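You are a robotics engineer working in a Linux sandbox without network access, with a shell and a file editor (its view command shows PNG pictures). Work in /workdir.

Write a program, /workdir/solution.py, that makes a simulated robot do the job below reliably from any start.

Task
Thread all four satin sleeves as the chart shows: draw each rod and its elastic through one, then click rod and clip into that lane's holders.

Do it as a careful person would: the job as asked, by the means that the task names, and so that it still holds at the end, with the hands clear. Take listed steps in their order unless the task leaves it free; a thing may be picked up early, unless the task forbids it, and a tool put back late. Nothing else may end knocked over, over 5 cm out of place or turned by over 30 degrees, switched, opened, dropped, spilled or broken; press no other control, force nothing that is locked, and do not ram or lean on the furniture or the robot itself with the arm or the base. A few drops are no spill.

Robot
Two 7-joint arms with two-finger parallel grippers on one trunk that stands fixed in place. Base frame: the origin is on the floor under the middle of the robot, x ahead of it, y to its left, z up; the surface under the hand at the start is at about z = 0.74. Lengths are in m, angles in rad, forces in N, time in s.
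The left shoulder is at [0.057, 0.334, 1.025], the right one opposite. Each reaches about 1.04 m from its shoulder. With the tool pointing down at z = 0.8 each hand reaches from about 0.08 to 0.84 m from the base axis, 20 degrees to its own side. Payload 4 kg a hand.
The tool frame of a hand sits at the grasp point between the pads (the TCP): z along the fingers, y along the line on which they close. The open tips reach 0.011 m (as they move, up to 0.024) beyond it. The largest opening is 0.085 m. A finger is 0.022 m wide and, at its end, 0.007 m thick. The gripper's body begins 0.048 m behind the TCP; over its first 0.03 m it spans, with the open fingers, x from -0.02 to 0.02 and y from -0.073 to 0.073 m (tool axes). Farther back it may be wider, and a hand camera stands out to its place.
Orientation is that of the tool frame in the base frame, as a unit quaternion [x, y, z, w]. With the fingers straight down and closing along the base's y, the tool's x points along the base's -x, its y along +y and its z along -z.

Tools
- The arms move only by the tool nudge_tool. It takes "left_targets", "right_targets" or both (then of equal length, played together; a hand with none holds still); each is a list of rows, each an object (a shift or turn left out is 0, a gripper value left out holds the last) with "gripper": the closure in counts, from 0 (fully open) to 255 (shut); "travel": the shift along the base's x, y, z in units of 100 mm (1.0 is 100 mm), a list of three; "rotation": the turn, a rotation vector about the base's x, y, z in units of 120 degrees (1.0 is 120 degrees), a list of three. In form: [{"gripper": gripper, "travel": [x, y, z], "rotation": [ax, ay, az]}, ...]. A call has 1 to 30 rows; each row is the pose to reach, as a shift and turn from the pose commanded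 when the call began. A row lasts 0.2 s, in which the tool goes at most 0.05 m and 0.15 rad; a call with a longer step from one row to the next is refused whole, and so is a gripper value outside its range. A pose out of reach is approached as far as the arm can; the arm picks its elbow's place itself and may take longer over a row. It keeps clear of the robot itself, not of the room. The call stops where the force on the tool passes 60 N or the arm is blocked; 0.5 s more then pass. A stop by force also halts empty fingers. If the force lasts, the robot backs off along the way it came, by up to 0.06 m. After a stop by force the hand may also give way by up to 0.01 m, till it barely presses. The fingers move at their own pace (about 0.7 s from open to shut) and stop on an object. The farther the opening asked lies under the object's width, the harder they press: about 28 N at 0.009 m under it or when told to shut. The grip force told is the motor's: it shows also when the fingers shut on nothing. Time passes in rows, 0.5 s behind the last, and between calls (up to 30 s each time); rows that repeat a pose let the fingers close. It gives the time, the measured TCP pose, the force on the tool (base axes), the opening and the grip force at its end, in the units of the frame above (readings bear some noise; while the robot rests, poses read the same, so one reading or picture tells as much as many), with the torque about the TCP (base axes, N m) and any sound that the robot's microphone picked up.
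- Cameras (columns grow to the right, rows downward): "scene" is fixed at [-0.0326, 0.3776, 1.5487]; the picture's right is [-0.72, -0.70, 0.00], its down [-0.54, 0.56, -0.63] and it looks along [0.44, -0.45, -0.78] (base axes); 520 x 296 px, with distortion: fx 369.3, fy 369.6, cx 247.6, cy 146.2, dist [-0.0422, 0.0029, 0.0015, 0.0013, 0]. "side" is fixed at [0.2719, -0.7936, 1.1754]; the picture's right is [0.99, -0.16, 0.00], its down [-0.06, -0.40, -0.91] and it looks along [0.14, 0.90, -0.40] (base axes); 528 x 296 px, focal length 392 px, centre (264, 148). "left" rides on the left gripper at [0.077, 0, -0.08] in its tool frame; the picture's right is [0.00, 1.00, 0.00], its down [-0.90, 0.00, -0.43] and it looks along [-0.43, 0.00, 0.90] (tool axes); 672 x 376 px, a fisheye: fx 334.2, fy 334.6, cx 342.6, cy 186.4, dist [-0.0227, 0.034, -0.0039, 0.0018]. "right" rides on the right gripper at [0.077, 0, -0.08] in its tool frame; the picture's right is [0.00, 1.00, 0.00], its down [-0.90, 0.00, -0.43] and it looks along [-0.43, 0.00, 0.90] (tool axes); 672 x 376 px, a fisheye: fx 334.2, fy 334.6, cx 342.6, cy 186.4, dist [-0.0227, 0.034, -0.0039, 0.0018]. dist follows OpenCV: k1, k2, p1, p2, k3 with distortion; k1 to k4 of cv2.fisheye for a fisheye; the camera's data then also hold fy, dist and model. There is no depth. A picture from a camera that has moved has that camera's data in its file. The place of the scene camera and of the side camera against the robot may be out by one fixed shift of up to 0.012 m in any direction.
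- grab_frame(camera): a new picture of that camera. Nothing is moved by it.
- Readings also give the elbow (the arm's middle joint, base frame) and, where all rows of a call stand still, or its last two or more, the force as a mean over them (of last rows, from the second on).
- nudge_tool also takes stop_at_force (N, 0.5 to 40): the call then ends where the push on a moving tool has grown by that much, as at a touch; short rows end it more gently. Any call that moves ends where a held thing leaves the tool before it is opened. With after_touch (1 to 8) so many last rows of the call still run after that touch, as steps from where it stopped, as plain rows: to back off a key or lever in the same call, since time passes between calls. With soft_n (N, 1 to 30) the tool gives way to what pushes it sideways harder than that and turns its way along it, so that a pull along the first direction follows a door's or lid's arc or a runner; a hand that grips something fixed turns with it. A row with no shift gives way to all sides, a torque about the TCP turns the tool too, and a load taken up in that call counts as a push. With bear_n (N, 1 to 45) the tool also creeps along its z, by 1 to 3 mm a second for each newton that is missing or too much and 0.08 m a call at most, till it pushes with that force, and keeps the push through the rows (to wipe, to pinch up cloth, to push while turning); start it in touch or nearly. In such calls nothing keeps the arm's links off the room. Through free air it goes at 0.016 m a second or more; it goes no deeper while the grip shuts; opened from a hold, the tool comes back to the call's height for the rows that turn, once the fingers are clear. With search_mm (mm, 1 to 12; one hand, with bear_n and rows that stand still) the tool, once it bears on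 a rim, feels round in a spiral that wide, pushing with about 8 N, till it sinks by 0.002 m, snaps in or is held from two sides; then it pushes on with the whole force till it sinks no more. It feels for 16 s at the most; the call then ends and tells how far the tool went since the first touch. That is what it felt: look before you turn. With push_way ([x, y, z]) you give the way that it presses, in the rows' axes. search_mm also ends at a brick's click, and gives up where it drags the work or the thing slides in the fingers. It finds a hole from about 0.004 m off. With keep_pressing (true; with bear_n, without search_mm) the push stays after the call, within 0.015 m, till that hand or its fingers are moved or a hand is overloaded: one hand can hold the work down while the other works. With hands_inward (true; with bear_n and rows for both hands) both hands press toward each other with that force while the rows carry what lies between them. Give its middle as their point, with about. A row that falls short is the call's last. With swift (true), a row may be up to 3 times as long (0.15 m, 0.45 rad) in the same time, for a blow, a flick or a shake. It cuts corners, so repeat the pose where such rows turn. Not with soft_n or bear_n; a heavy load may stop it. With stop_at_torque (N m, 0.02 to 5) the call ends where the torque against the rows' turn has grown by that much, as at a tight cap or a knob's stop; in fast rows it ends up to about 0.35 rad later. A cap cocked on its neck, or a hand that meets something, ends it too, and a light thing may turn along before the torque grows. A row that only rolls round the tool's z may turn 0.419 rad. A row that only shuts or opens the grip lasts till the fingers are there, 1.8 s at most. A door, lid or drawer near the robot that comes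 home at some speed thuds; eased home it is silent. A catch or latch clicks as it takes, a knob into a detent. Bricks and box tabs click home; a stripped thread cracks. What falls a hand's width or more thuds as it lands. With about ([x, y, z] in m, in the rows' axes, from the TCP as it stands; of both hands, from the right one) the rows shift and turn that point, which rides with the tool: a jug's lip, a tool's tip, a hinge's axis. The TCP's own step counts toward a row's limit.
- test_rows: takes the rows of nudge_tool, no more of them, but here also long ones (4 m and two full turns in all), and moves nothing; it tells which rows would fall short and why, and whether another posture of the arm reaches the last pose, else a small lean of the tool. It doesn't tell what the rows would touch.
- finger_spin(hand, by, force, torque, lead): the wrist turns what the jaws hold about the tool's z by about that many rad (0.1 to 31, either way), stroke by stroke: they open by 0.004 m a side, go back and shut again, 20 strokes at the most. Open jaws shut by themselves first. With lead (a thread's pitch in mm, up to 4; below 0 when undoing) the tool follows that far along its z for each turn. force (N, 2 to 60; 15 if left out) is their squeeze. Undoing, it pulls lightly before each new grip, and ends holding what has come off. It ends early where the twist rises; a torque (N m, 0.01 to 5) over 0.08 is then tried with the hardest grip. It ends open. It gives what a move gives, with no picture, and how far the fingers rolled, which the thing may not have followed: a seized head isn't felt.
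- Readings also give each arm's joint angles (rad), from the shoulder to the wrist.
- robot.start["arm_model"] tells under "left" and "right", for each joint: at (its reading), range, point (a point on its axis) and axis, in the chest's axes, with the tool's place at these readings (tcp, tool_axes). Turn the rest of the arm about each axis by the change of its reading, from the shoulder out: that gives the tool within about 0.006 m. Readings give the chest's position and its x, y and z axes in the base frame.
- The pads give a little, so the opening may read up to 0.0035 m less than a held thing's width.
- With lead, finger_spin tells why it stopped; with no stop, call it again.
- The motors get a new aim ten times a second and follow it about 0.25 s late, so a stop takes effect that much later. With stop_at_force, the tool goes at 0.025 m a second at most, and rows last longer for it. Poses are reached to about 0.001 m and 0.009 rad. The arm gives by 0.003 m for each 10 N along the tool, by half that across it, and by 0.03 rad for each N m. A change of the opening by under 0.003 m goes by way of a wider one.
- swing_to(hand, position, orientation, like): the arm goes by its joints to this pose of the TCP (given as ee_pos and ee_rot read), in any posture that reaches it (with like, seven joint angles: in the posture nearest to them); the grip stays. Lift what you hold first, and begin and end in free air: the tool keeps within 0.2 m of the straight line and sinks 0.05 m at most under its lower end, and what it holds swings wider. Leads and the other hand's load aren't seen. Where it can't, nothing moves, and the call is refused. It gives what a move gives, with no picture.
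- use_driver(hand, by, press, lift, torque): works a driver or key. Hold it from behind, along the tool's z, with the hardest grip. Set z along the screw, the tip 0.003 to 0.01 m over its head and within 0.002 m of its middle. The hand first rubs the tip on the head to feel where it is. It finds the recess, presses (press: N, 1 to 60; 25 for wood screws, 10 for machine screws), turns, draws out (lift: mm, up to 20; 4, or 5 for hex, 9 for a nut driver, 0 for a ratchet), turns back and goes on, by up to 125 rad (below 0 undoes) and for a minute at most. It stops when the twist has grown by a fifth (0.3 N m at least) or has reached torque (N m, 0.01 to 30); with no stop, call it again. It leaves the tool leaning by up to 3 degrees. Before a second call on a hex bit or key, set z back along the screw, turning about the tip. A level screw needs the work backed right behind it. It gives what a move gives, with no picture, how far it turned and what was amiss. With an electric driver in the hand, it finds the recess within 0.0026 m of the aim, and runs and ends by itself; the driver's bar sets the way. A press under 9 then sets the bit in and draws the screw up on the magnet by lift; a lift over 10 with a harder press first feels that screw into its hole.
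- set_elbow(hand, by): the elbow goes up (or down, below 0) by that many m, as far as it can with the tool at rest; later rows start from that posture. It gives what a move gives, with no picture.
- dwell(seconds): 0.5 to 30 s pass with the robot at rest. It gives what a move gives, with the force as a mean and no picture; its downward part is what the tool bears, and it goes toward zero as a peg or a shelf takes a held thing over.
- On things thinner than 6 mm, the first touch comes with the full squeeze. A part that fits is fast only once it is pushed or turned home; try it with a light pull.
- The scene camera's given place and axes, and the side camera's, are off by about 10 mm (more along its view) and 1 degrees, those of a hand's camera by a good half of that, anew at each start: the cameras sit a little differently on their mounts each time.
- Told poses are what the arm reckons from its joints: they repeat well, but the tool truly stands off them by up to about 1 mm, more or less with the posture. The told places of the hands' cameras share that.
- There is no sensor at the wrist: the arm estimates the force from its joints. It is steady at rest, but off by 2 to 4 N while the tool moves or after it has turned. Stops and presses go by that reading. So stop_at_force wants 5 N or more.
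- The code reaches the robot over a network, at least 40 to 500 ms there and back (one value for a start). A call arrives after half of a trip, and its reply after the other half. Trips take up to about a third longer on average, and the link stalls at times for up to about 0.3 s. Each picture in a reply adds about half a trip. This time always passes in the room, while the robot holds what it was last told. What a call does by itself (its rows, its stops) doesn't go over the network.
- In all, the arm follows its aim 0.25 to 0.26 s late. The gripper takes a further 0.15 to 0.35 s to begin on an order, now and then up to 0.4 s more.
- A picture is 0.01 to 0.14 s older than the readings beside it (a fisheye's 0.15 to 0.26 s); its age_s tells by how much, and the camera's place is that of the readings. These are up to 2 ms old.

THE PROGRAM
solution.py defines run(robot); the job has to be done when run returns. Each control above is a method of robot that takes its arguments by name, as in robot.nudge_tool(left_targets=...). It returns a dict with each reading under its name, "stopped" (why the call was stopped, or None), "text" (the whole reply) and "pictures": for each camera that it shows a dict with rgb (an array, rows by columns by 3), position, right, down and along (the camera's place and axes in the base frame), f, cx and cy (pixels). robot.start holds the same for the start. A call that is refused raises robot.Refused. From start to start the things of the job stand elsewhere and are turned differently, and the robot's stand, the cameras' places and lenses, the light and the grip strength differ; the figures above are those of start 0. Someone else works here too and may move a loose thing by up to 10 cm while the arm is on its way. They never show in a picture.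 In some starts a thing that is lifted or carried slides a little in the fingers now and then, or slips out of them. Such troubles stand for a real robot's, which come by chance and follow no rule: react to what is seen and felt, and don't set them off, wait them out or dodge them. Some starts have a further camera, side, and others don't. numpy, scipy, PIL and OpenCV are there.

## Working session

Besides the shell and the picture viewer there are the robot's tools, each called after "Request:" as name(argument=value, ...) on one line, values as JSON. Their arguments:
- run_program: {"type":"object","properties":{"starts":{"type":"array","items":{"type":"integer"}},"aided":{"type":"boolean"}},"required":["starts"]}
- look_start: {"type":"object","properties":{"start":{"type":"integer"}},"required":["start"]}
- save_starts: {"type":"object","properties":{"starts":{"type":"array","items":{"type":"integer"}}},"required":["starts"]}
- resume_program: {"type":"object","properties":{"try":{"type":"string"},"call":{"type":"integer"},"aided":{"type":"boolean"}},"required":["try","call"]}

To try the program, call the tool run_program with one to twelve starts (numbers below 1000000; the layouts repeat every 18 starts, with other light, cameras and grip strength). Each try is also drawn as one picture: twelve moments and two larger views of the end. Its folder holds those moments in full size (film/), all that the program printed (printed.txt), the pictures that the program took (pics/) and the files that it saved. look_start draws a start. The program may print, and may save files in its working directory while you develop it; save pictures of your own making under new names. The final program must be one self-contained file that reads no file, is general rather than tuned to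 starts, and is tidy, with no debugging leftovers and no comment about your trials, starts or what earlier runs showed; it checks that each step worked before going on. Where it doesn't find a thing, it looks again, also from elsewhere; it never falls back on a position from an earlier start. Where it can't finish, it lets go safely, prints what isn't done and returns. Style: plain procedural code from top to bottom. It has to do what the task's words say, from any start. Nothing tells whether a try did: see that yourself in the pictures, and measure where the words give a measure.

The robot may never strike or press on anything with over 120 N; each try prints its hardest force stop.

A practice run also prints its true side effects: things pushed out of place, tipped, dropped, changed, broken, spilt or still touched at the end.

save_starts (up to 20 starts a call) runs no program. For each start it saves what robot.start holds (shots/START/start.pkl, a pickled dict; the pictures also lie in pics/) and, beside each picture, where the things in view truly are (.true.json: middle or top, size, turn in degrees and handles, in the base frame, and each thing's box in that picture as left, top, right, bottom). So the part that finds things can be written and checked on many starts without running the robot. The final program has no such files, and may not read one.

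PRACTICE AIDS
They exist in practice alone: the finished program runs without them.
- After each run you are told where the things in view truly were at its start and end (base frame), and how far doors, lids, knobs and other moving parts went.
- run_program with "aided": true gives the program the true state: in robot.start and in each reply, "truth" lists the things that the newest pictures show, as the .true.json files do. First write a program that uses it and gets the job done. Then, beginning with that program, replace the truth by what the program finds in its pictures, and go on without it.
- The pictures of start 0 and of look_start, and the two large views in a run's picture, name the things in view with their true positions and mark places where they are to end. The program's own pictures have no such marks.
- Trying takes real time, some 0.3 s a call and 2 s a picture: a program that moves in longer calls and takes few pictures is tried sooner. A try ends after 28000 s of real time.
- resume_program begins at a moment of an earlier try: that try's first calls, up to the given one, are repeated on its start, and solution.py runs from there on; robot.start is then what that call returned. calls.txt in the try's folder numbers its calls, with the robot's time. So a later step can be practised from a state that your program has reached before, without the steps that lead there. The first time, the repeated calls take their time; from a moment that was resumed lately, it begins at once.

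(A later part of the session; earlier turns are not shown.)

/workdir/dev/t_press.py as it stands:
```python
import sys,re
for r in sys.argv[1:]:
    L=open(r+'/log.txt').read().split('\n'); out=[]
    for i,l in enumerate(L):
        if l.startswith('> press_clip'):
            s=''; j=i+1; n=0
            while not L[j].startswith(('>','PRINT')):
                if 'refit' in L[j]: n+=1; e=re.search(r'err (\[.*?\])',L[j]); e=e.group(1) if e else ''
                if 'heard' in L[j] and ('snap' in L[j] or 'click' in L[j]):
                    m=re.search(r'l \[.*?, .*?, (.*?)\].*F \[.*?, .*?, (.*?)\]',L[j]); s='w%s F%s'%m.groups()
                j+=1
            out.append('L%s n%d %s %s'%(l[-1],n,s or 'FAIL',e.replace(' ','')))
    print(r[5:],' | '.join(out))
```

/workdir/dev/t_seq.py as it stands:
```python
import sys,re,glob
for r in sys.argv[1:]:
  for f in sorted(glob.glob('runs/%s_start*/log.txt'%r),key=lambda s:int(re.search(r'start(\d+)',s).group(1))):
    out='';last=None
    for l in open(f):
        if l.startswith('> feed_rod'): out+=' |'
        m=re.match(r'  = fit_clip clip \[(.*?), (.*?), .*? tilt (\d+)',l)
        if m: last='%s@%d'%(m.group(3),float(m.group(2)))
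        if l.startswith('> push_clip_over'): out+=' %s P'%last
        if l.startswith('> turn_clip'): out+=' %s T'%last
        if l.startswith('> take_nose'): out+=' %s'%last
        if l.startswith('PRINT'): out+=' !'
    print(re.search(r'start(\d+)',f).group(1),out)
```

Request:
run_program(starts=[110,111,112,113,114,115,116,117,118,119], aided=true)

```text
start 110: the program ran to its end; ended at 870 s after 538 calls; force stops 0; side effects: none; picture: runs/039_start110/film.png
truly, at the start (base frame, m): elastic cord middle [0.26, 0.028, 0.755]; stop clip middle [0.3, 0.092, 0.771], turned 179.0 degrees; jig rod middle [0.244, -0.105, 0.766], turned -89.0 degrees; elastic cord middle [0.321, 0.073, 0.753]; stop clip middle [0.268, 0.169, 0.759], turned 4.0 degrees; jig rod middle [0.32, -0.104, 0.766], turned -89.0 degrees; elastic cord middle [0.453, 0.072, 0.753]; stop clip middle [0.541, 0.145, 0.759], turned 144.0 degrees; jig rod middle [0.396, -0.103, 0.766], turned -89.0 degrees; elastic cord middle [0.464, 0.049, 0.755]; stop clip middle [0.441, 0.163, 0.759], turned -119.0 degrees; jig rod middle [0.472, -0.102, 0.766], turned -89.0 degrees; threading chart middle [0.597, -0.23, 0.886], turned -90.0 degrees; threading jig middle [0.374, -0.238, 0.773], turned -89.0 degrees
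truly, at the end (base frame, m): elastic cord middle [0.26, -0.237, 0.772]; stop clip middle [0.283, -0.148, 0.778], turned -90.0 degrees; jig rod middle [0.248, -0.414, 0.771], turned -89.0 degrees; elastic cord middle [0.326, -0.243, 0.771]; stop clip middle [0.359, -0.148, 0.778], turned -89.0 degrees; jig rod middle [0.324, -0.413, 0.771], turned -89.0 degrees; elastic cord middle [0.41, -0.239, 0.771]; stop clip middle [0.435, -0.147, 0.778], turned -90.0 degrees; jig rod middle [0.4, -0.413, 0.771], turned -89.0 degrees; elastic cord middle [0.484, -0.236, 0.774]; stop clip middle [0.511, -0.145, 0.778], turned -90.0 degrees; jig rod middle [0.476, -0.412, 0.771], turned -89.0 degrees; threading jig middle [0.374, -0.238, 0.773], turned -89.0 degrees; threading chart middle [0.597, -0.23, 0.886], turned -90.0 degrees

start 111: the program ran to its end; ended at 760 s after 411 calls; force stops 0; side effects: none; picture: runs/039_start111/film.png
truly, at the start (base frame, m): elastic cord middle [0.321, 0.145, 0.755]; stop clip middle [0.343, 0.258, 0.765], turned -83.0 degrees; jig rod middle [0.302, 0.005, 0.766], turned -90.0 degrees; elastic cord middle [0.391, 0.122, 0.755]; stop clip middle [0.384, 0.19, 0.771], turned -90.0 degrees; jig rod middle [0.378, 0.005, 0.766], turned -90.0 degrees; elastic cord middle [0.421, 0.178, 0.758]; stop clip middle [0.411, 0.253, 0.765], turned -179.0 degrees; jig rod middle [0.454, 0.005, 0.766], turned -90.0 degrees; elastic cord middle [0.523, 0.136, 0.755]; stop clip middle [0.498, 0.215, 0.772], turned -135.0 degrees; jig rod middle [0.53, 0.005, 0.766], turned -90.0 degrees; threading chart middle [0.647, -0.13, 0.886], turned -90.0 degrees; threading jig middle [0.429, -0.13, 0.773], turned -90.0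 degrees
truly, at the end (base frame, m): elastic cord middle [0.31, -0.135, 0.772]; stop clip middle [0.34, -0.039, 0.778], turned -91.0 degrees; jig rod middle [0.302, -0.305, 0.771], turned -90.0 degrees; elastic cord middle [0.39, -0.132, 0.772]; stop clip middle [0.416, -0.039, 0.778], turned -91.0 degrees; jig rod middle [0.378, -0.305, 0.771], turned -90.0 degrees; elastic cord middle [0.467, -0.128, 0.772]; stop clip middle [0.492, -0.039, 0.778], turned -91.0 degrees; jig rod middle [0.454, -0.305, 0.771], turned -90.0 degrees; elastic cord middle [0.538, -0.134, 0.772]; stop clip middle [0.568, -0.039, 0.778], turned -91.0 degrees; jig rod middle [0.53, -0.305, 0.771], turned -90.0 degrees; threading jig middle [0.429, -0.13, 0.773], turned -90.0 degrees; threading chart middle [0.647, -0.13, 0.886], turned -90.0 degrees

start 112: the program ran to its end; ended at 605 s after 385 calls; force stops 0; side effects: none; picture: runs/039_start112/film.png
truly, at the start (base frame, m): elastic cord middle [0.279, 0.116, 0.754]; stop clip middle [0.309, 0.146, 0.771], turned 100.0 degrees; jig rod middle [0.293, -0.056, 0.766], turned -90.0 degrees; elastic cord middle [0.404, 0.102, 0.755]; stop clip middle [0.441, 0.2, 0.759], turned -95.0 degrees; jig rod middle [0.369, -0.057, 0.766], turned -90.0 degrees; elastic cord middle [0.411, 0.131, 0.757]; stop clip middle [0.38, 0.196, 0.765], turned 94.0 degrees; jig rod middle [0.445, -0.057, 0.766], turned -90.0 degrees; elastic cord middle [0.553, 0.081, 0.755]; stop clip middle [0.563, 0.171, 0.771], turned -41.0 degrees; jig rod middle [0.521, -0.058, 0.766], turned -90.0 degrees; threading jig middle [0.419, -0.192, 0.773], turned -90.0 degrees; threading chart middle [0.651, -0.177, 0.886], turned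 -90.0 degrees
truly, at the end (base frame, m): elastic cord middle [0.302, -0.194, 0.771]; stop clip middle [0.33, -0.101, 0.778], turned -91.0 degrees; jig rod middle [0.29, -0.366, 0.771], turned -90.0 degrees; elastic cord middle [0.377, -0.194, 0.772]; stop clip middle [0.406, -0.101, 0.778], turned -91.0 degrees; jig rod middle [0.366, -0.367, 0.771], turned -90.0 degrees; elastic cord middle [0.453, -0.194, 0.771]; stop clip middle [0.482, -0.102, 0.778], turned -91.0 degrees; jig rod middle [0.442, -0.367, 0.771], turned -90.0 degrees; elastic cord middle [0.527, -0.198, 0.772]; stop clip middle [0.558, -0.103, 0.778], turned -90.0 degrees; jig rod middle [0.518, -0.368, 0.771], turned -90.0 degrees; threading jig middle [0.419, -0.192, 0.773], turned -90.0 degrees; threading chart middle [0.651, -0.177, 0.886], turned -90.0 degrees

start 113: the program ran to its end; ended at 880 s after 522 calls; force stops 0; side effects: none; picture: runs/039_start113/film.png
truly, at the start (base frame, m): elastic cord middle [0.391, 0.083, 0.753]; stop clip middle [0.37, 0.176, 0.765], turned -151.0 degrees; jig rod middle [0.32, -0.037, 0.756], turned -142.0 degrees; elastic cord middle [0.378, 0.03, 0.755]; stop clip middle [0.376, 0.128, 0.771], turned -101.0 degrees; jig rod middle [0.367, -0.091, 0.767], turned -90.0 degrees; elastic cord middle [0.39, 0.075, 0.756]; stop clip middle [0.29, 0.144, 0.769], turned 29.0 degrees; jig rod middle [0.444, -0.091, 0.766], turned -90.0 degrees; elastic cord middle [0.553, 0.08, 0.753]; stop clip middle [0.605, 0.123, 0.766], turned 92.0 degrees; jig rod middle [0.52, -0.091, 0.766], turned -90.0 degrees; threading chart middle [0.647, -0.23, 0.886], turned -90.0 degrees; threading jig middle [0.419, -0.226, 0.773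], turned -90.0 degrees
truly, at the end (base frame, m): elastic cord middle [0.302, -0.223, 0.773]; stop clip middle [0.329, -0.135, 0.778], turned -89.0 degrees; jig rod middle [0.291, -0.4, 0.771], turned -90.0 degrees; elastic cord middle [0.378, -0.227, 0.773]; stop clip middle [0.406, -0.135, 0.778], turned -90.0 degrees; jig rod middle [0.367, -0.401, 0.771], turned -90.0 degrees; elastic cord middle [0.446, -0.225, 0.771]; stop clip middle [0.482, -0.135, 0.778], turned -91.0 degrees; jig rod middle [0.443, -0.401, 0.771], turned -90.0 degrees; elastic cord middle [0.531, -0.224, 0.771]; stop clip middle [0.558, -0.136, 0.778], turned -90.0 degrees; jig rod middle [0.519, -0.401, 0.771], turned -90.0 degrees; threading jig middle [0.419, -0.226, 0.773], turned -90.0 degrees; threading chart middle [0.647, -0.23, 0.886], turned -90.0 degrees

start 114: the program ran to its end; ended at 713 s after 465 calls; force stops 0; side effects: none; picture: runs/039_start114/film.png
truly, at the start (base frame, m): elastic cord middle [0.375, 0.153, 0.755]; stop clip middle [0.362, 0.201, 0.771], turned -9.0 degrees; jig rod middle [0.347, -0.001, 0.766], turned -90.0 degrees; elastic cord middle [0.436, 0.115, 0.755]; stop clip middle [0.429, 0.184, 0.771], turned -90.0 degrees; jig rod middle [0.423, -0.001, 0.766], turned -90.0 degrees; elastic cord middle [0.5, 0.15, 0.755]; stop clip middle [0.5, 0.232, 0.771], turned -78.0 degrees; jig rod middle [0.499, -0.001, 0.766], turned -90.0 degrees; elastic cord middle [0.598, 0.136, 0.755]; stop clip middle [0.666, 0.224, 0.765], turned -156.0 degrees; jig rod middle [0.575, -0.001, 0.766], turned -90.0 degrees; threading chart middle [0.697, -0.13, 0.886], turned -90.0 degrees; threading jig middle [0.474, -0.136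, 0.773], turned -90.0 degrees
truly, at the end (base frame, m): elastic cord middle [0.357, -0.138, 0.772]; stop clip middle [0.385, -0.046, 0.778], turned -90.0 degrees; jig rod middle [0.346, -0.311, 0.771], turned -90.0 degrees; elastic cord middle [0.433, -0.133, 0.773]; stop clip middle [0.461, -0.046, 0.778], turned -90.0 degrees; jig rod middle [0.422, -0.311, 0.771], turned -90.0 degrees; elastic cord middle [0.507, -0.14, 0.772]; stop clip middle [0.537, -0.046, 0.778], turned -91.0 degrees; jig rod middle [0.498, -0.311, 0.771], turned -90.0 degrees; elastic cord middle [0.586, -0.139, 0.772]; stop clip middle [0.613, -0.046, 0.778], turned -90.0 degrees; jig rod middle [0.574, -0.311, 0.771], turned -90.0 degrees; threading jig middle [0.474, -0.136, 0.773], turned -90.0 degrees; threading chart middle [0.697, -0.13, 0.886], turned -90.0 degrees

start 115: the program ran to its end; ended at 841 s after 576 calls; force stops 0; side effects: none; picture: runs/039_start115/film.png
truly, at the start (base frame, m): elastic cord middle [0.252, 0.124, 0.754]; stop clip middle [0.241, 0.245, 0.759], turned -101.0 degrees; jig rod middle [0.247, -0.024, 0.766], turned -91.0 degrees; elastic cord middle [0.359, 0.132, 0.753]; stop clip middle [0.404, 0.207, 0.77], turned 101.0 degrees; jig rod middle [0.323, -0.025, 0.766], turned -91.0 degrees; elastic cord middle [0.458, 0.076, 0.755]; stop clip middle [0.572, 0.099, 0.764], turned -150.0 degrees; jig rod middle [0.399, -0.026, 0.766], turned -91.0 degrees; elastic cord middle [0.521, 0.144, 0.752]; stop clip middle [0.51, 0.205, 0.77], turned 38.0 degrees; jig rod middle [0.475, -0.027, 0.766], turned -91.0 degrees; threading chart middle [0.597, -0.18, 0.886], turned -90.0 degrees; threading jig middle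 [0.373, -0.161, 0.773], turned -91.0 degrees
truly, at the end (base frame, m): elastic cord middle [0.258, -0.158, 0.773]; stop clip middle [0.284, -0.069, 0.778], turned -91.0 degrees; jig rod middle [0.244, -0.334, 0.771], turned -91.0 degrees; elastic cord middle [0.332, -0.162, 0.772]; stop clip middle [0.36, -0.07, 0.778], turned -91.0 degrees; jig rod middle [0.32, -0.335, 0.771], turned -91.0 degrees; elastic cord middle [0.406, -0.165, 0.772]; stop clip middle [0.436, -0.071, 0.778], turned -91.0 degrees; jig rod middle [0.396, -0.336, 0.771], turned -90.0 degrees; elastic cord middle [0.483, -0.159, 0.772]; stop clip middle [0.512, -0.071, 0.778], turned -91.0 degrees; jig rod middle [0.472, -0.337, 0.771], turned -91.0 degrees; threading jig middle [0.373, -0.161, 0.773], turned -91.0 degrees; threading chart middle [0.597, -0.18, 0.886], turned -90.0 degrees
blue lane: stopped in row 17 (right hand): the held thing left the tool; the commanded pose is now the measured one
red lane: stopped in row 2 (left hand): the held thing left the tool; the commanded pose is now the measured one

start 116: the program ran to its end; ended at 675 s after 404 calls; force stops 0; side effects: none; picture: runs/039_start116/film.png
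truly, at the start (base frame, m): elastic cord middle [0.415, 0.072, 0.755]; stop clip middle [0.408, 0.141, 0.771], turned -90.0 degrees; jig rod middle [0.402, -0.045, 0.766], turned -90.0 degrees; elastic cord middle [0.511, 0.118, 0.755]; stop clip middle [0.49, 0.161, 0.771], turned 36.0 degrees; jig rod middle [0.478, -0.045, 0.766], turned -90.0 degrees; elastic cord middle [0.543, 0.135, 0.753]; stop clip middle [0.567, 0.188, 0.77], turned 103.0 degrees; jig rod middle [0.554, -0.045, 0.766], turned -90.0 degrees; elastic cord middle [0.669, 0.108, 0.754]; stop clip middle [0.717, 0.16, 0.765], turned 89.0 degrees; jig rod middle [0.63, -0.045, 0.766], turned -90.0 degrees; threading jig middle [0.53, -0.18, 0.773], turned -90.0 degrees; threading chart middle [0.747, -0.18, 0.886], turned -90.0 degrees
truly, at the end (base frame, m): elastic cord middle [0.414, -0.182, 0.772]; stop clip middle [0.44, -0.089, 0.778], turned -90.0 degrees; jig rod middle [0.402, -0.355, 0.771], turned -90.0 degrees; elastic cord middle [0.485, -0.182, 0.772]; stop clip middle [0.516, -0.089, 0.778], turned -91.0 degrees; jig rod middle [0.478, -0.355, 0.771], turned -90.0 degrees; elastic cord middle [0.564, -0.179, 0.771]; stop clip middle [0.592, -0.089, 0.778], turned -91.0 degrees; jig rod middle [0.554, -0.355, 0.771], turned -90.0 degrees; elastic cord middle [0.64, -0.182, 0.771]; stop clip middle [0.668, -0.089, 0.778], turned -90.0 degrees; jig rod middle [0.63, -0.355, 0.771], turned -90.0 degrees; threading jig middle [0.53, -0.18, 0.773], turned -90.0 degrees; threading chart middle [0.747, -0.18, 0.886], turned -90.0 degrees

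start 117: the program ran to its end; ended at 691 s after 432 calls; force stops 0; side effects: none; picture: runs/039_start117/film.png
truly, at the start (base frame, m): elastic cord middle [0.265, 0.122, 0.755]; stop clip middle [0.258, 0.191, 0.771], turned -90.0 degrees; jig rod middle [0.252, 0.005, 0.766], turned -90.0 degrees; elastic cord middle [0.328, 0.157, 0.754]; stop clip middle [0.316, 0.279, 0.759], turned -93.0 degrees; jig rod middle [0.328, 0.005, 0.766], turned -90.0 degrees; elastic cord middle [0.438, 0.133, 0.755]; stop clip middle [0.512, 0.21, 0.771], turned -118.0 degrees; jig rod middle [0.404, 0.005, 0.766], turned -90.0 degrees; elastic cord middle [0.452, 0.167, 0.754]; stop clip middle [0.431, 0.267, 0.759], turned -158.0 degrees; jig rod middle [0.48, 0.005, 0.766], turned -90.0 degrees; threading chart middle [0.597, -0.13, 0.886], turned -90.0 degrees; threading jig middle [0.38, -0.13, 0.773], turned -90.0 degrees
truly, at the end (base frame, m): elastic cord middle [0.264, -0.132, 0.772]; stop clip middle [0.29, -0.039, 0.778], turned -91.0 degrees; jig rod middle [0.252, -0.305, 0.771], turned -90.0 degrees; elastic cord middle [0.339, -0.133, 0.772]; stop clip middle [0.366, -0.039, 0.778], turned -91.0 degrees; jig rod middle [0.328, -0.305, 0.771], turned -90.0 degrees; elastic cord middle [0.413, -0.134, 0.772]; stop clip middle [0.442, -0.039, 0.778], turned -90.0 degrees; jig rod middle [0.404, -0.305, 0.771], turned -90.0 degrees; elastic cord middle [0.494, -0.131, 0.772]; stop clip middle [0.518, -0.039, 0.778], turned -90.0 degrees; jig rod middle [0.48, -0.305, 0.771], turned -90.0 degrees; threading jig middle [0.38, -0.13, 0.773], turned -90.0 degrees; threading chart middle [0.597, -0.13, 0.886], turned -90.0 degrees

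start 118: the program ran to its end; ended at 1146 s after 790 calls; force stops 0; side effects: none; picture: runs/039_start118/film.png
truly, at the start (base frame, m): elastic cord middle [0.506, 0.086, 0.755]; stop clip middle [0.628, 0.09, 0.759], turned 116.0 degrees; jig rod middle [0.313, 0.052, 0.754], turned -177.0 degrees; elastic cord middle [0.382, 0.09, 0.755]; stop clip middle [0.405, 0.174, 0.771], turned -173.0 degrees; jig rod middle [0.378, -0.045, 0.766], turned -90.0 degrees; elastic cord middle [0.538, 0.109, 0.753]; stop clip middle [0.605, 0.175, 0.768], turned 12.0 degrees; jig rod middle [0.454, -0.045, 0.766], turned -90.0 degrees; elastic cord middle [0.421, 0.118, 0.755]; stop clip middle [0.338, 0.216, 0.748], turned -84.0 degrees; jig rod middle [0.56, -0.006, 0.754], turned -56.0 degrees; threading chart middle [0.647, -0.18, 0.886], turned -90.0 degrees; threading jig middle [0.43, -0.18, 0.773], turned -90.0 degrees
truly, at the end (base frame, m): elastic cord middle [0.542, -0.181, 0.771]; stop clip middle [0.568, -0.089, 0.778], turned -90.0 degrees; jig rod middle [0.53, -0.355, 0.771], turned -90.0 degrees; elastic cord middle [0.388, -0.183, 0.771]; stop clip middle [0.416, -0.089, 0.778], turned -91.0 degrees; jig rod middle [0.378, -0.355, 0.771], turned -90.0 degrees; elastic cord middle [0.46, -0.187, 0.771]; stop clip middle [0.492, -0.089, 0.778], turned -90.0 degrees; jig rod middle [0.454, -0.355, 0.771], turned -90.0 degrees; elastic cord middle [0.31, -0.177, 0.772]; stop clip middle [0.34, -0.089, 0.778], turned -90.0 degrees; jig rod middle [0.302, -0.355, 0.771], turned -90.0 degrees; threading jig middle [0.43, -0.18, 0.773], turned -90.0 degrees; threading chart middle [0.647, -0.18, 0.886], turned -90.0 degrees

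start 119: the program ran to its end; ended at 751 s after 403 calls; force stops 0; side effects: none; picture: runs/039_start119/film.png
truly, at the start (base frame, m): elastic cord middle [0.413, 0.184, 0.755]; stop clip middle [0.497, 0.264, 0.759], turned 141.0 degrees; jig rod middle [0.352, 0.005, 0.766], turned -90.0 degrees; elastic cord middle [0.406, 0.157, 0.754]; stop clip middle [0.366, 0.266, 0.759], turned -114.0 degrees; jig rod middle [0.428, 0.005, 0.766], turned -90.0 degrees; elastic cord middle [0.575, 0.171, 0.755]; stop clip middle [0.661, 0.211, 0.767], turned 97.0 degrees; jig rod middle [0.504, 0.005, 0.766], turned -90.0 degrees; elastic cord middle [0.547, 0.146, 0.755]; stop clip middle [0.575, 0.196, 0.771], turned -179.0 degrees; jig rod middle [0.58, 0.005, 0.766], turned -90.0 degrees; threading chart middle [0.697, -0.13, 0.886], turned -90.0 degrees; threading jig middle [0.479, -0.13, 0.773], turned -90.0 degrees
truly, at the end (base frame, m): elastic cord middle [0.364, -0.132, 0.771]; stop clip middle [0.39, -0.039, 0.778], turned -90.0 degrees; jig rod middle [0.352, -0.305, 0.771], turned -90.0 degrees; elastic cord middle [0.439, -0.132, 0.772]; stop clip middle [0.466, -0.039, 0.778], turned -90.0 degrees; jig rod middle [0.428, -0.305, 0.771], turned -90.0 degrees; elastic cord middle [0.516, -0.128, 0.772]; stop clip middle [0.542, -0.039, 0.778], turned -90.0 degrees; jig rod middle [0.504, -0.305, 0.771], turned -90.0 degrees; elastic cord middle [0.589, -0.128, 0.772]; stop clip middle [0.618, -0.039, 0.778], turned -90.0 degrees; jig rod middle [0.58, -0.305, 0.771], turned -90.0 degrees; threading jig middle [0.48, -0.13, 0.773], turned -90.0 degrees; threading chart middle [0.697, -0.13, 0.886], turned -90.0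 degrees
```

```bash
cd /workdir; cp -r src src_039; python3 dev/t_press.py runs/039_start* | cut -c1-200; python3 dev/t_seq.py 039 | cut -c1-200; ls runs/039_start110 | grep -v pkl | head; cat runs/039_start110/calls.txt | tail -3
```

```text
039_start110 L3 n1 w57.2 F3.1 [-0.9,2.1,-1.1] | L2 n1 w57.0 F1.3 [-1.0,1.1,-0.7] | L1 n1 w56.7 F2.0 [-0.3,0.9,-0.4] | L0 n1 w56.5 F3.6 [-1.0,1.2,0.4]
039_start111 L3 n1 w59.1 F3.2 [-0.9,0.9,0.2] | L2 n1 w57.8 F1.7 [-1.1,1.0,0.6] | L1 n1 w58.8 F2.2 [-1.8,1.2,0.7] | L0 n1 w57.7 F1.3 [-1.2,1.9,-0.4]
039_start112 L3 n1 w58.1 F4.1 [-0.8,0.9,0.6] | L2 n1 w59.3 F5.0 [-2.0,-0.5,2.3] | L1 n1 w58.3 F5.4 [-1.0,-0.1,1.8] | L0 n1 w57.9 F4.2 [-1.2,0.2,1.7]
039_start113 L3 n1 w56.0 F3.6 [0.4,1.8,-1.6] | L2 n1 w57.0 F3.0 [-0.0,0.9,-1.6] | L1 n1 w57.0 F2.4 [-0.1,1.0,-1.8] | L0 n1 w56.3 F-0.6 [0.4,1.2,-1.0]
039_start114 L3 n1 w57.2 F2.0 [-1.6,0.4,-0.4] | L2 n1 w58.4 F3.9 [-1.4,-1.0,1.0] | L1 n1 w58.8 F3.6 [-1.2,-0.3,1.4] | L0 n1 w59.5 F4.8 [-1.7,-0.5,1.3]
039_start115 L3 n1 w55.9 F4.5 [-1.4,0.6,-1.1] | L2 n1 w57.5 F4.1 [-0.9,-0.7,-0.6] | L1 n1 w58.0 F1.9 [-1.1,-0.0,-0.6] | L0 n1 w55.6 F1.9 [-1.4,-0.4,-0.5]
039_start116 L3 n1 w59.1 F2.4 [-1.4,-0.1,0.3] | L2 n1 w58.0 F1.6 [-1.4,0.5,0.6] | L1 n1 w58.0 F1.8 [-2.2,0.2,-0.2] | L0 n1 w57.3 F1.9 [-1.7,0.4,-0.4]
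039_start117 L3 n1 w58.2 F2.6 [-1.7,0.7,-0.4] | L2 n1 w57.4 F3.2 [-1.9,-0.0,-0.1] | L1 n1 w57.5 F2.3 [-1.8,0.5,-0.6] | L0 n1 w57.8 F4.5 [-1.6,0.6,-0.7]
039_start118 L3 n1 w58.5 F2.1 [-1.3,0.9,1.5] | L2 n1 w59.0 F5.2 [-1.5,1.0,1.0] | L1 n1 w58.1 F2.4 [-2.0,1.1,0.6] | L0 n1 w57.5 F0.7 [-1.9,1.0,0.3]
039_start119 L3 n1 w57.9 F1.5 [0.4,1.3,0.3] | L2 n1 w58.0 F3.9 [0.9,1.0,0.5] | L1 n1 w58.4 F4.3 [0.6,1.1,0.4] | L0 n1 w58.5 F5.2 [0.6,1.3,0.4]
110  | 136@192 T 135@241 T 8@258 | 1@197 | 1@207 | 136@232 T 135@217 T 8@252
111  | 1@221 | 99@241 P 1@229 | 2@260 | 1@228
112  | 0@221 | 6@316 | 0@222 | 1@264
113  | 99@248 P 0@228 | 0@254 | 90@235 P 1@236 | 98@239 P 1@246
114  | 0@187 | 0@206 | 135@246 T 7@257 | 91@215 P 1@210
115  | 101@235 P 2@235 | 98@194 P 1@193 ! 1@193 | 1@266 | ! | 0@315
116  | 100@211 P 1@205 | 0@200 | 1@272 | 99@235 P 1@232
117  | 9@236 | 99@253 P 4@242 | 99@237 P 4@235 | 1@259
118  | 5@262 | 89@227 P 1@217 | 1@261 | 135@225 T 5@260
119  | 100@260 P 6@256 | 90@237 P 1@242 | 1@250 | 2@261
calls.txt
film
film.png
log.txt
pics
printed.txt
solution.py
536 868.0 s nudge_tool
537 869.3 s nudge_tool
538 870.3 s nudge_tool
```

View /workdir/runs/039_start115/film.png

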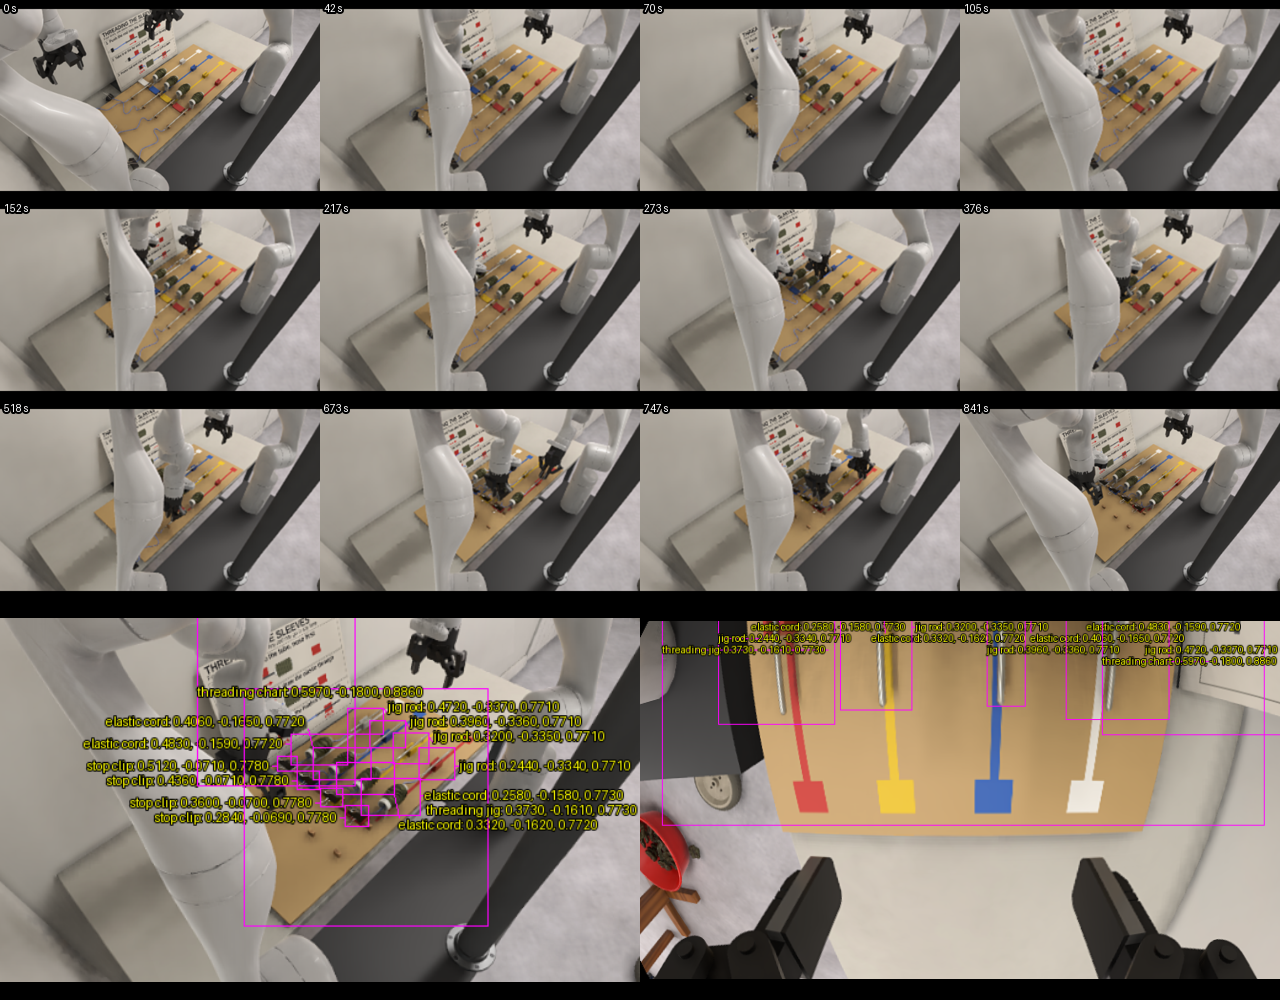

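```bash
cd /workdir && for f in runs/03[2-9]_start*/log.txt; do awk -v f=$f '/^> /{s=$0} /heard/{h=$0; sub(/.*heard: /,"",h); if (h !~ /^snap.\]/) print f, s, $2, $3, h}' $f; done | cut -c1-140 | head -50; python3 -m pyflakes --version; cat src/[a-y]_*.py | awk 'length>130' | wc -l;  cat src/[a-y]_*.py | awk 'length>120' | wc -l
```

```text
runs/032_start1/log.txt > draw_through 2 371.5 l thud']
runs/032_start1/log.txt > draw_through 2 371.5 r thud']
runs/032_start11/log.txt > roll_rod 0 [0] 768.7 r pop']
runs/032_start3/log.txt > roll_rod 3 [0] 193.4 r pop']
runs/032_start3/log.txt > roll_rod 1 [0] 576.2 r pop']
runs/032_start5/log.txt > roll_rod 3 [0] 192.7 r pop']
runs/032_start9/log.txt > roll_rod 1 [0] 626.1 r pop']
runs/032_start9/log.txt > roll_rod 0 [0] 788.2 r pop']
runs/033_start12/log.txt > roll_rod 0 [0] 922.0 r pop']
runs/033_start13/log.txt > roll_rod 3 [0] 221.4 r pop']
runs/033_start16/log.txt > roll_rod 3 [0] 220.7 r pop']
runs/033_start16/log.txt > roll_rod 0 [0] 798.0 r pop']
runs/033_start17/log.txt > roll_rod 1 [0] 656.2 r pop']
runs/033_start17/log.txt > roll_rod 0 [0] 861.0 r pop']
runs/033_start4/log.txt > roll_rod 1 [0] 735.0 r pop']
runs/033_start7/log.txt > roll_rod 2 [0] 474.8 r pop']
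runs/033_start7/log.txt > roll_rod 1 [0] 694.4 r pop']
runs/035_start13/log.txt > roll_rod 3 [0] 379.2 r pop']
runs/035_start14/log.txt > roll_rod 3 [0] 500.6 r pop']
runs/036_start102/log.txt > roll_rod 0 [0] 814.9 r pop']
runs/036_start105/log.txt > press_clip 3 162.5 l pop']
runs/037_start13/log.txt > roll_rod 1 [0] 773.2 r pop']
runs/038_start14/log.txt > roll_rod 3 [0] 308.0 r pop']
runs/038_start14/log.txt > FAULT carry 361.4 l thud']
runs/038_start14/log.txt > roll_rod 0 [0] 1022.1 r pop']
runs/038_start7/log.txt > press_clip 3 627.2 l pop']
runs/039_start112/log.txt > roll_rod 2 [0] 320.8 r pop']
runs/039_start117/log.txt > roll_rod 3 [0] 180.5 r pop']
runs/039_start117/log.txt > roll_rod 0 [0] 678.4 r pop']
runs/039_start118/log.txt > roll_rod 1 [1, -1] 525.8 r pop']
10
45
python3.13: No module named pyflakes
```

```bash
cd /workdir && cat src/b_camera.py; sed -n '43,$p' src/c_jig.py
```

```text
# ---------------------------------------------------------------- hand cameras

def unit(vector):
    return vector / np.maximum(np.linalg.norm(vector, axis=-1, keepdims=True), 1e-12)


def make_view(picture, hand, reading):
    """A hand camera's picture with its told place and the mask of what the fingers leave free."""
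    left, _, right = np.linalg.svd(np.array([picture["right"], picture["down"], picture["along"]], float).T)
    view = {"rgb": picture["rgb"], "hand": hand, "told_place": np.array(picture["position"], float),
            "told_axes": left @ right, "focal": np.array([picture["f"], picture["fy"]]),
            "centre": np.array([picture["cx"], picture["cy"]]), "dist": np.array(picture["dist"], float),
            "tcp": np.array(reading[hand + "_ee_pos"], float),
            "tool": Rotation.from_quat(reading[hand + "_ee_rot"]).as_matrix(),
            "width": reading[hand + "_width"]}
    view["log"] = np.log(cv2.GaussianBlur(view["rgb"].astype(np.float32), (0, 0), 0.7) + 8)
    return view


def mount(view, error):
    """Correct the view's place by the camera's mounting error (shift and turn in its own axes)."""
    view["place"] = view["told_place"] + view["told_axes"] @ error[:3]
    view["axes"] = view["told_axes"] @ Rotation.from_rotvec(error[3:]).as_matrix()
    return view


def lens_stretch(view, angle):
    k, square = view["dist"], angle * angle
    return 1 + square * (k[0] + square * (k[1] + square * (k[2] + square * k[3])))


def project(view, points):
    local = (points - view["place"]) @ view["axes"]
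    radius = np.maximum(np.hypot(local[..., 0], local[..., 1]), 1e-9)
    angle = np.minimum(np.arctan2(radius, local[..., 2]), 1.6)
    return local[..., :2] * (angle * lens_stretch(view, angle) / radius)[..., None] * view["focal"] + view["centre"]


def rays(view, pixels):
    flat = (pixels - view["centre"]) / view["focal"]
    angle = radius = np.maximum(np.hypot(flat[..., 0], flat[..., 1]), 1e-9)
    for _ in range(6):
        angle = radius / lens_stretch(view, angle)
    local = np.concatenate([flat * (np.sin(angle) / radius)[..., None], np.cos(angle)[..., None]], -1)
    return local @ view["axes"].T


def sample(image, pixels, outside=0.0):
    """Bilinear values of an image at an array of (column, row) places."""
    flat = np.asarray(pixels, np.float32).reshape(-1, 2)
    count = len(flat)
    flat = np.concatenate([flat, np.zeros((1024 - count % 1024, 2), np.float32)]).reshape(-1, 1024, 2)
    values = cv2.remap(image, flat, None, cv2.INTER_LINEAR, borderValue=[outside] * 3)
    return values.reshape((-1,) + image.shape[2:])[:count].reshape(np.shape(pixels)[:-1] + image.shape[2:])


def disc(radius):
    return cv2.getStructuringElement(cv2.MORPH_ELLIPSE, (2 * radius + 1, 2 * radius + 1))


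def box(x0, x1, y0, y1, z0, z1):
    return np.array(list(itertools.product((x0, x1), (y0, y1), (z0, z1))), float)


def finger_parts(width):
    """Convex hulls round pads, finger backs and links, in the tool frame."""
    half = width / 2
    tip = 0.011 + 0.013 * np.sqrt(max(0.0, 1 - (width / 0.086) ** 2))
    parts = []
    for side in (-1, 1):
        pad = box(-0.012, 0.012, half - 0.001, half + 0.009, tip - 0.038, tip + 0.001)
        back = np.vstack([box(-0.009, 0.009, half, half + 0.012, tip - 0.012, tip - 0.010),
                          box(-0.009, 0.009, half, half + 0.018, tip - 0.045, tip - 0.035)])
        links = np.vstack([box(-0.020, 0.020, half + 0.001, half + 0.033, tip - 0.050, tip - 0.038),
                           box(-0.020, 0.020, 0.008, 0.073, -0.095, -0.075)])
        parts += [part * [1, side, 1] for part in (pad, back, links)]
    return parts


def outline(view, corners):
    """The picture polygon of a convex body."""
    first, second = np.triu_indices(len(corners), 1)
    points = np.vstack([corners[first] + (corners[second] - corners[first]) * t for t in np.linspace(0, 1, 5)])
    return cv2.convexHull(np.round(np.clip(project(view, points), -4000, 4000)).astype(np.int32))


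def free_mask(view, margin=2):
    """1 where the picture shows the room, 0 on the fingers, the border and the lens's dark corners."""
    height, width = view["rgb"].shape[:2]
    columns, rows = np.meshgrid(np.arange(width), np.arange(height))
    radius = np.hypot((columns - view["centre"][0]) / view["focal"][0], (rows - view["centre"][1]) / view["focal"][1])
    mask = (radius < 1.04).astype(np.uint8)
    for part in finger_parts(view["width"]):
        cv2.fillConvexPoly(mask, outline(view, part @ view["tool"].T + view["tcp"]), 0)
    kernel = np.ones((2 * margin + 1, 2 * margin + 1), np.uint8)
    return cv2.erode(mask, kernel, borderValue=0).astype(np.float32)


def to_base(jig, points):
    """jig is (x, y, z, yaw) of the jig frame in the base frame."""
    return np.asarray(points, float) @ turn_z(jig[3]).T + jig[:3]


def to_jig(jig, points):
    return (np.asarray(points, float) - jig[:3]) @ turn_z(jig[3])


def first_hit(origin, directions, hulls):
    """For each ray the index of the first convex hull that it meets (-1 for none) and the distance."""
    nearest, index = np.full(len(directions), np.inf), np.full(len(directions), -1)
    for number, planes in enumerate(hulls):
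        slope = directions @ planes[:, :3].T
        reach = -(planes[:, :3] @ origin + planes[:, 3]) / np.where(np.abs(slope) < 1e-12, 1e-12, slope)
        enter = np.where(slope < 0, reach, 0).max(1)
        hit = (enter <= np.where(slope >= 0, reach, np.inf).min(1)) & (enter < nearest)
        nearest[hit], index[hit] = enter[hit], number
    return index, nearest


def colour_feature(log, name):
    """A value that is higher on the named colour than on what surrounds it."""
    red, green, blue = log[..., 0], log[..., 1], log[..., 2]
    return {"red": red - green, "yellow": 0.8 * (green - blue), "blue": 0.6 * (blue - red),
            "white": 1.5 * (blue - red), "board": 1.2 * (red - blue)}[name]


def find_jig(views):
    """Rough jig pose from the red, yellow and blue markings, or None."""
    step = 0.003
    xs, ys = np.meshgrid(np.arange(-0.05, 1.0, step), np.arange(-0.9, 0.7, step), indexing="ij")
    plane = np.stack([xs, ys, np.full_like(xs, TABLE_Z + BOARD_THICK + 0.003)], -1)
    evidence = np.zeros((3,) + xs.shape, np.float32)
    for view in views:
        pixels = project(view, plane)
        for layer, (colour, level) in zip(evidence, (("red", 0.65), ("yellow", 0.8), ("blue", 0.4))):
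            mask = (colour_feature(view["log"], colour) > level) * free_mask(view)
            np.maximum(layer, sample(mask, pixels), out=layer)
    evidence = [cv2.GaussianBlur(layer, (0, 0), 1.5) for layer in evidence]
    best_score, best = 0.0, None
    for yaw in np.radians(np.arange(-20, 20.1, 1.0)):
        scores = []
        for layer, colour in zip(evidence, LANE_COLOURS):
            template = np.zeros((181, 261), np.float32)
            for name, corners, _ in JIG_PARTS:
                if name == colour:
                    cells = (corners @ turn_z(yaw).T)[:, 1::-1] / step + [130, 90]
                    cv2.fillConvexPoly(template, cv2.convexHull(np.round(cells).astype(np.int32)), 1)
            scores.append(np.maximum(cv2.filter2D(layer, -1, template / template.sum(), borderType=0), 0))
        score = sum(np.sqrt(score) for score in scores) / 3
        row, column = np.unravel_index(score.argmax(), score.shape)
        if score[row, column] > best_score:
            best_score = score[row, column]
            best = np.array([xs[row, column], ys[row, column], TABLE_Z + BOARD_THICK, yaw])
    return best if best_score > 0.4 else None


def jig_edges(view, jig):
    """Points on the outlines of the board and of its coloured parts that the view should show."""
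    origin = to_jig(jig, view["place"])
    points, tangents, owners = [], [], []
    for name, corners, _ in JIG_PARTS:
        if name in LANE_COLOURS or name == "board":
            offsets = corners - origin
            ring = corners[ConvexHull(offsets[:, :2] / -offsets[:, 2:]).vertices]
            for start, end in zip(ring, np.roll(ring, -1, 0)):
                length = np.linalg.norm(end - start)
                count = int(length / (0.004 if length < 0.06 else 0.01))
                points += [start + (end - start) * (i + 0.5) / count for i in range(count)]
                tangents += [(end - start) / length] * count
                owners += [name] * count
    points, owners = np.array(points), np.array(owners)
    pixels = project(view, to_base(jig, points))
    along = unit(project(view, to_base(jig, points + 1e-4 * np.array(tangents))) - pixels)
    normals = np.stack([-along[:, 1], along[:, 0]], 1)
    keep = sample(free_mask(view, 5), pixels) > 0.99
    points, owners, pixels, normals = points[keep], owners[keep], pixels[keep], normals[keep]
    hulls = [part[2] for part in JIG_PARTS]
    inner, outer, farther = (JIG_NAMES[first_hit(origin, rays(view, pixels + shift * normals) @ turn_z(jig[3]), hulls)[0]]
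                             for shift in (-0.5, 0.7, 3.0))
    beyond = np.where(owners == "board", "none", "board")
    keep = (inner == owners) & (outer == beyond) & (farther == beyond)
    return points[keep], pixels[keep], normals[keep], owners[keep]


def measure_edges(view, pixels, normals, owners, reach):
    """How far along its normal each edge truly lies (pixels); nan where none is seen."""
    steps = np.arange(-reach - 3, reach + 3.01, 0.5)
    lines = pixels[:, None] + steps[None, :, None] * normals[:, None]
    colours, logs = sample(view["rgb"].astype(np.float32), lines), sample(view["log"], lines)
    shifts = np.full(len(pixels), np.nan)
    for i, name in enumerate(owners):
        feature = colour_feature(logs[i], name)
        drop = feature[3:-9] - feature[9:-3]
        k = drop.argmax()
        if drop[k] > 0.25:
            piece = colours[i, k + 1:k + 12] - colours[i, k + 11]
            inside = np.clip(piece @ piece[0] / (piece[0] @ piece[0] + 1e-6), 0, 1)
            shifts[i] = steps[k + 1] + 0.5 * (inside.sum() - 0.5)
    return shifts


def softened(gaps, scale):
    """Residuals whose squares grow only slowly beyond the scale, so that outliers count for little."""
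    return np.sign(gaps) * scale * np.sqrt(np.log1p((gaps / scale) ** 2))


def fit_jig(views, jig, errors, reaches, calibrate):
    """Fit the jig pose, and with calibrate the cameras' mounting errors too, to the views' edges.

    Returns the pose, the errors and the share of the expected edges that was found in place.
    """
    start = np.concatenate([jig] + [errors[hand] for hand in HANDS])
    leeway = np.array(([1, 1, 0.0003, 1] if calibrate else [0.001, 0.001, 0.00003, 0.002]) + ([0.004] * 3 + [0.008] * 3) * 2)
    free = 16 if calibrate else 4
    values, share = start.copy(), 0.0

    def unpack(x):
        x = np.concatenate([x, start[free:]])
        return x[:4], {"left": x[4:10], "right": x[10:16]}

    for reach in reaches:
        jig, errors = unpack(values[:free])
        found, expected = [], 0
        for view in views:
            points, pixels, normals, owners = jig_edges(mount(view, errors[view["hand"]]), jig)
            shifts = measure_edges(view, pixels, normals, owners, reach)
            seen = np.isfinite(shifts)
            expected += len(points)
            found.append((points[seen], (pixels + shifts[:, None] * normals)[seen], normals[seen]))

        def misfit(x):
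            pose, mounts = unpack(x)
            gaps = [((project(mount(view, mounts[view["hand"]]), to_base(pose, points)) - targets) * normals).sum(1)
                    for view, (points, targets, normals) in zip(views, found)]
            return np.concatenate([softened(np.concatenate(gaps), scale), (x - start[:free]) / leeway[:free]])

        scale = max(0.6, reach / 5)
        result = least_squares(misfit, values[:free], x_scale=1e-3, max_nfev=15)
        values[:free] = result.x
        share = np.count_nonzero(np.abs(result.fun[:-free]) < softened(1.5, scale)) / max(expected, 40)
    jig, errors = unpack(values[:free])
    for view in views:
        mount(view, errors[view["hand"]])
    return jig, errors, share



def camera_tint(view, jig):
    """How much too blue the camera shows things, judged by the bare board."""
    us, vs = np.meshgrid(np.linspace(-0.15, 0.15, 30), np.linspace(-0.34, 0.34, 60))
    pixels = project(view, to_base(jig, np.stack([us, vs, 0 * us], -1)))
    logs = sample(view["log"], pixels)[sample(view["free"], pixels) > 0.99]
    return float(np.median(logs[:, 2] - logs[:, 0]) - BOARD_BLUENESS)


def mark_colours(view, jig, tint):
    """Add to the view how blue it is, where that blue is an elastic's, where stripes might pass for metal and what the tubes hide."""
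    view["blue"] = view["log"][..., 2] - view["log"][..., 0] - tint
    blue_parts, stripes, tubes = np.zeros((3,) + view["blue"].shape, np.uint8)
    for name, corners, _ in JIG_PARTS:
        if name == "blue":
            cv2.fillConvexPoly(blue_parts, outline(view, to_base(jig, corners)), 1)
        if name in ("tube", "sleeve") and corners[:, 2].min() > 0:
            cv2.fillConvexPoly(tubes, outline(view, to_base(jig, corners)), 1)
        if name in ("blue", "white") and corners[:, 2].max() < 0.001:
            sides = np.linspace(corners[[0, 4]], corners[[2, 6]], 30)
            border = project(view, to_base(jig, np.vstack([sides[:, 0], sides[::-1, 1]])))
            cv2.fillPoly(stripes, [np.round(border).astype(np.int32)], 1)
    view["cord"] = np.clip((view["blue"] - 0.11) / 0.12, 0, 1) * (cv2.dilate(blue_parts, disc(3)) == 0)
    view["open"] = view["free"] * (1 - cv2.dilate(tubes, disc(2))).astype(np.float32)
    view["painted"] = cv2.dilate(stripes, disc(2)).astype(np.float32)
    return view
```

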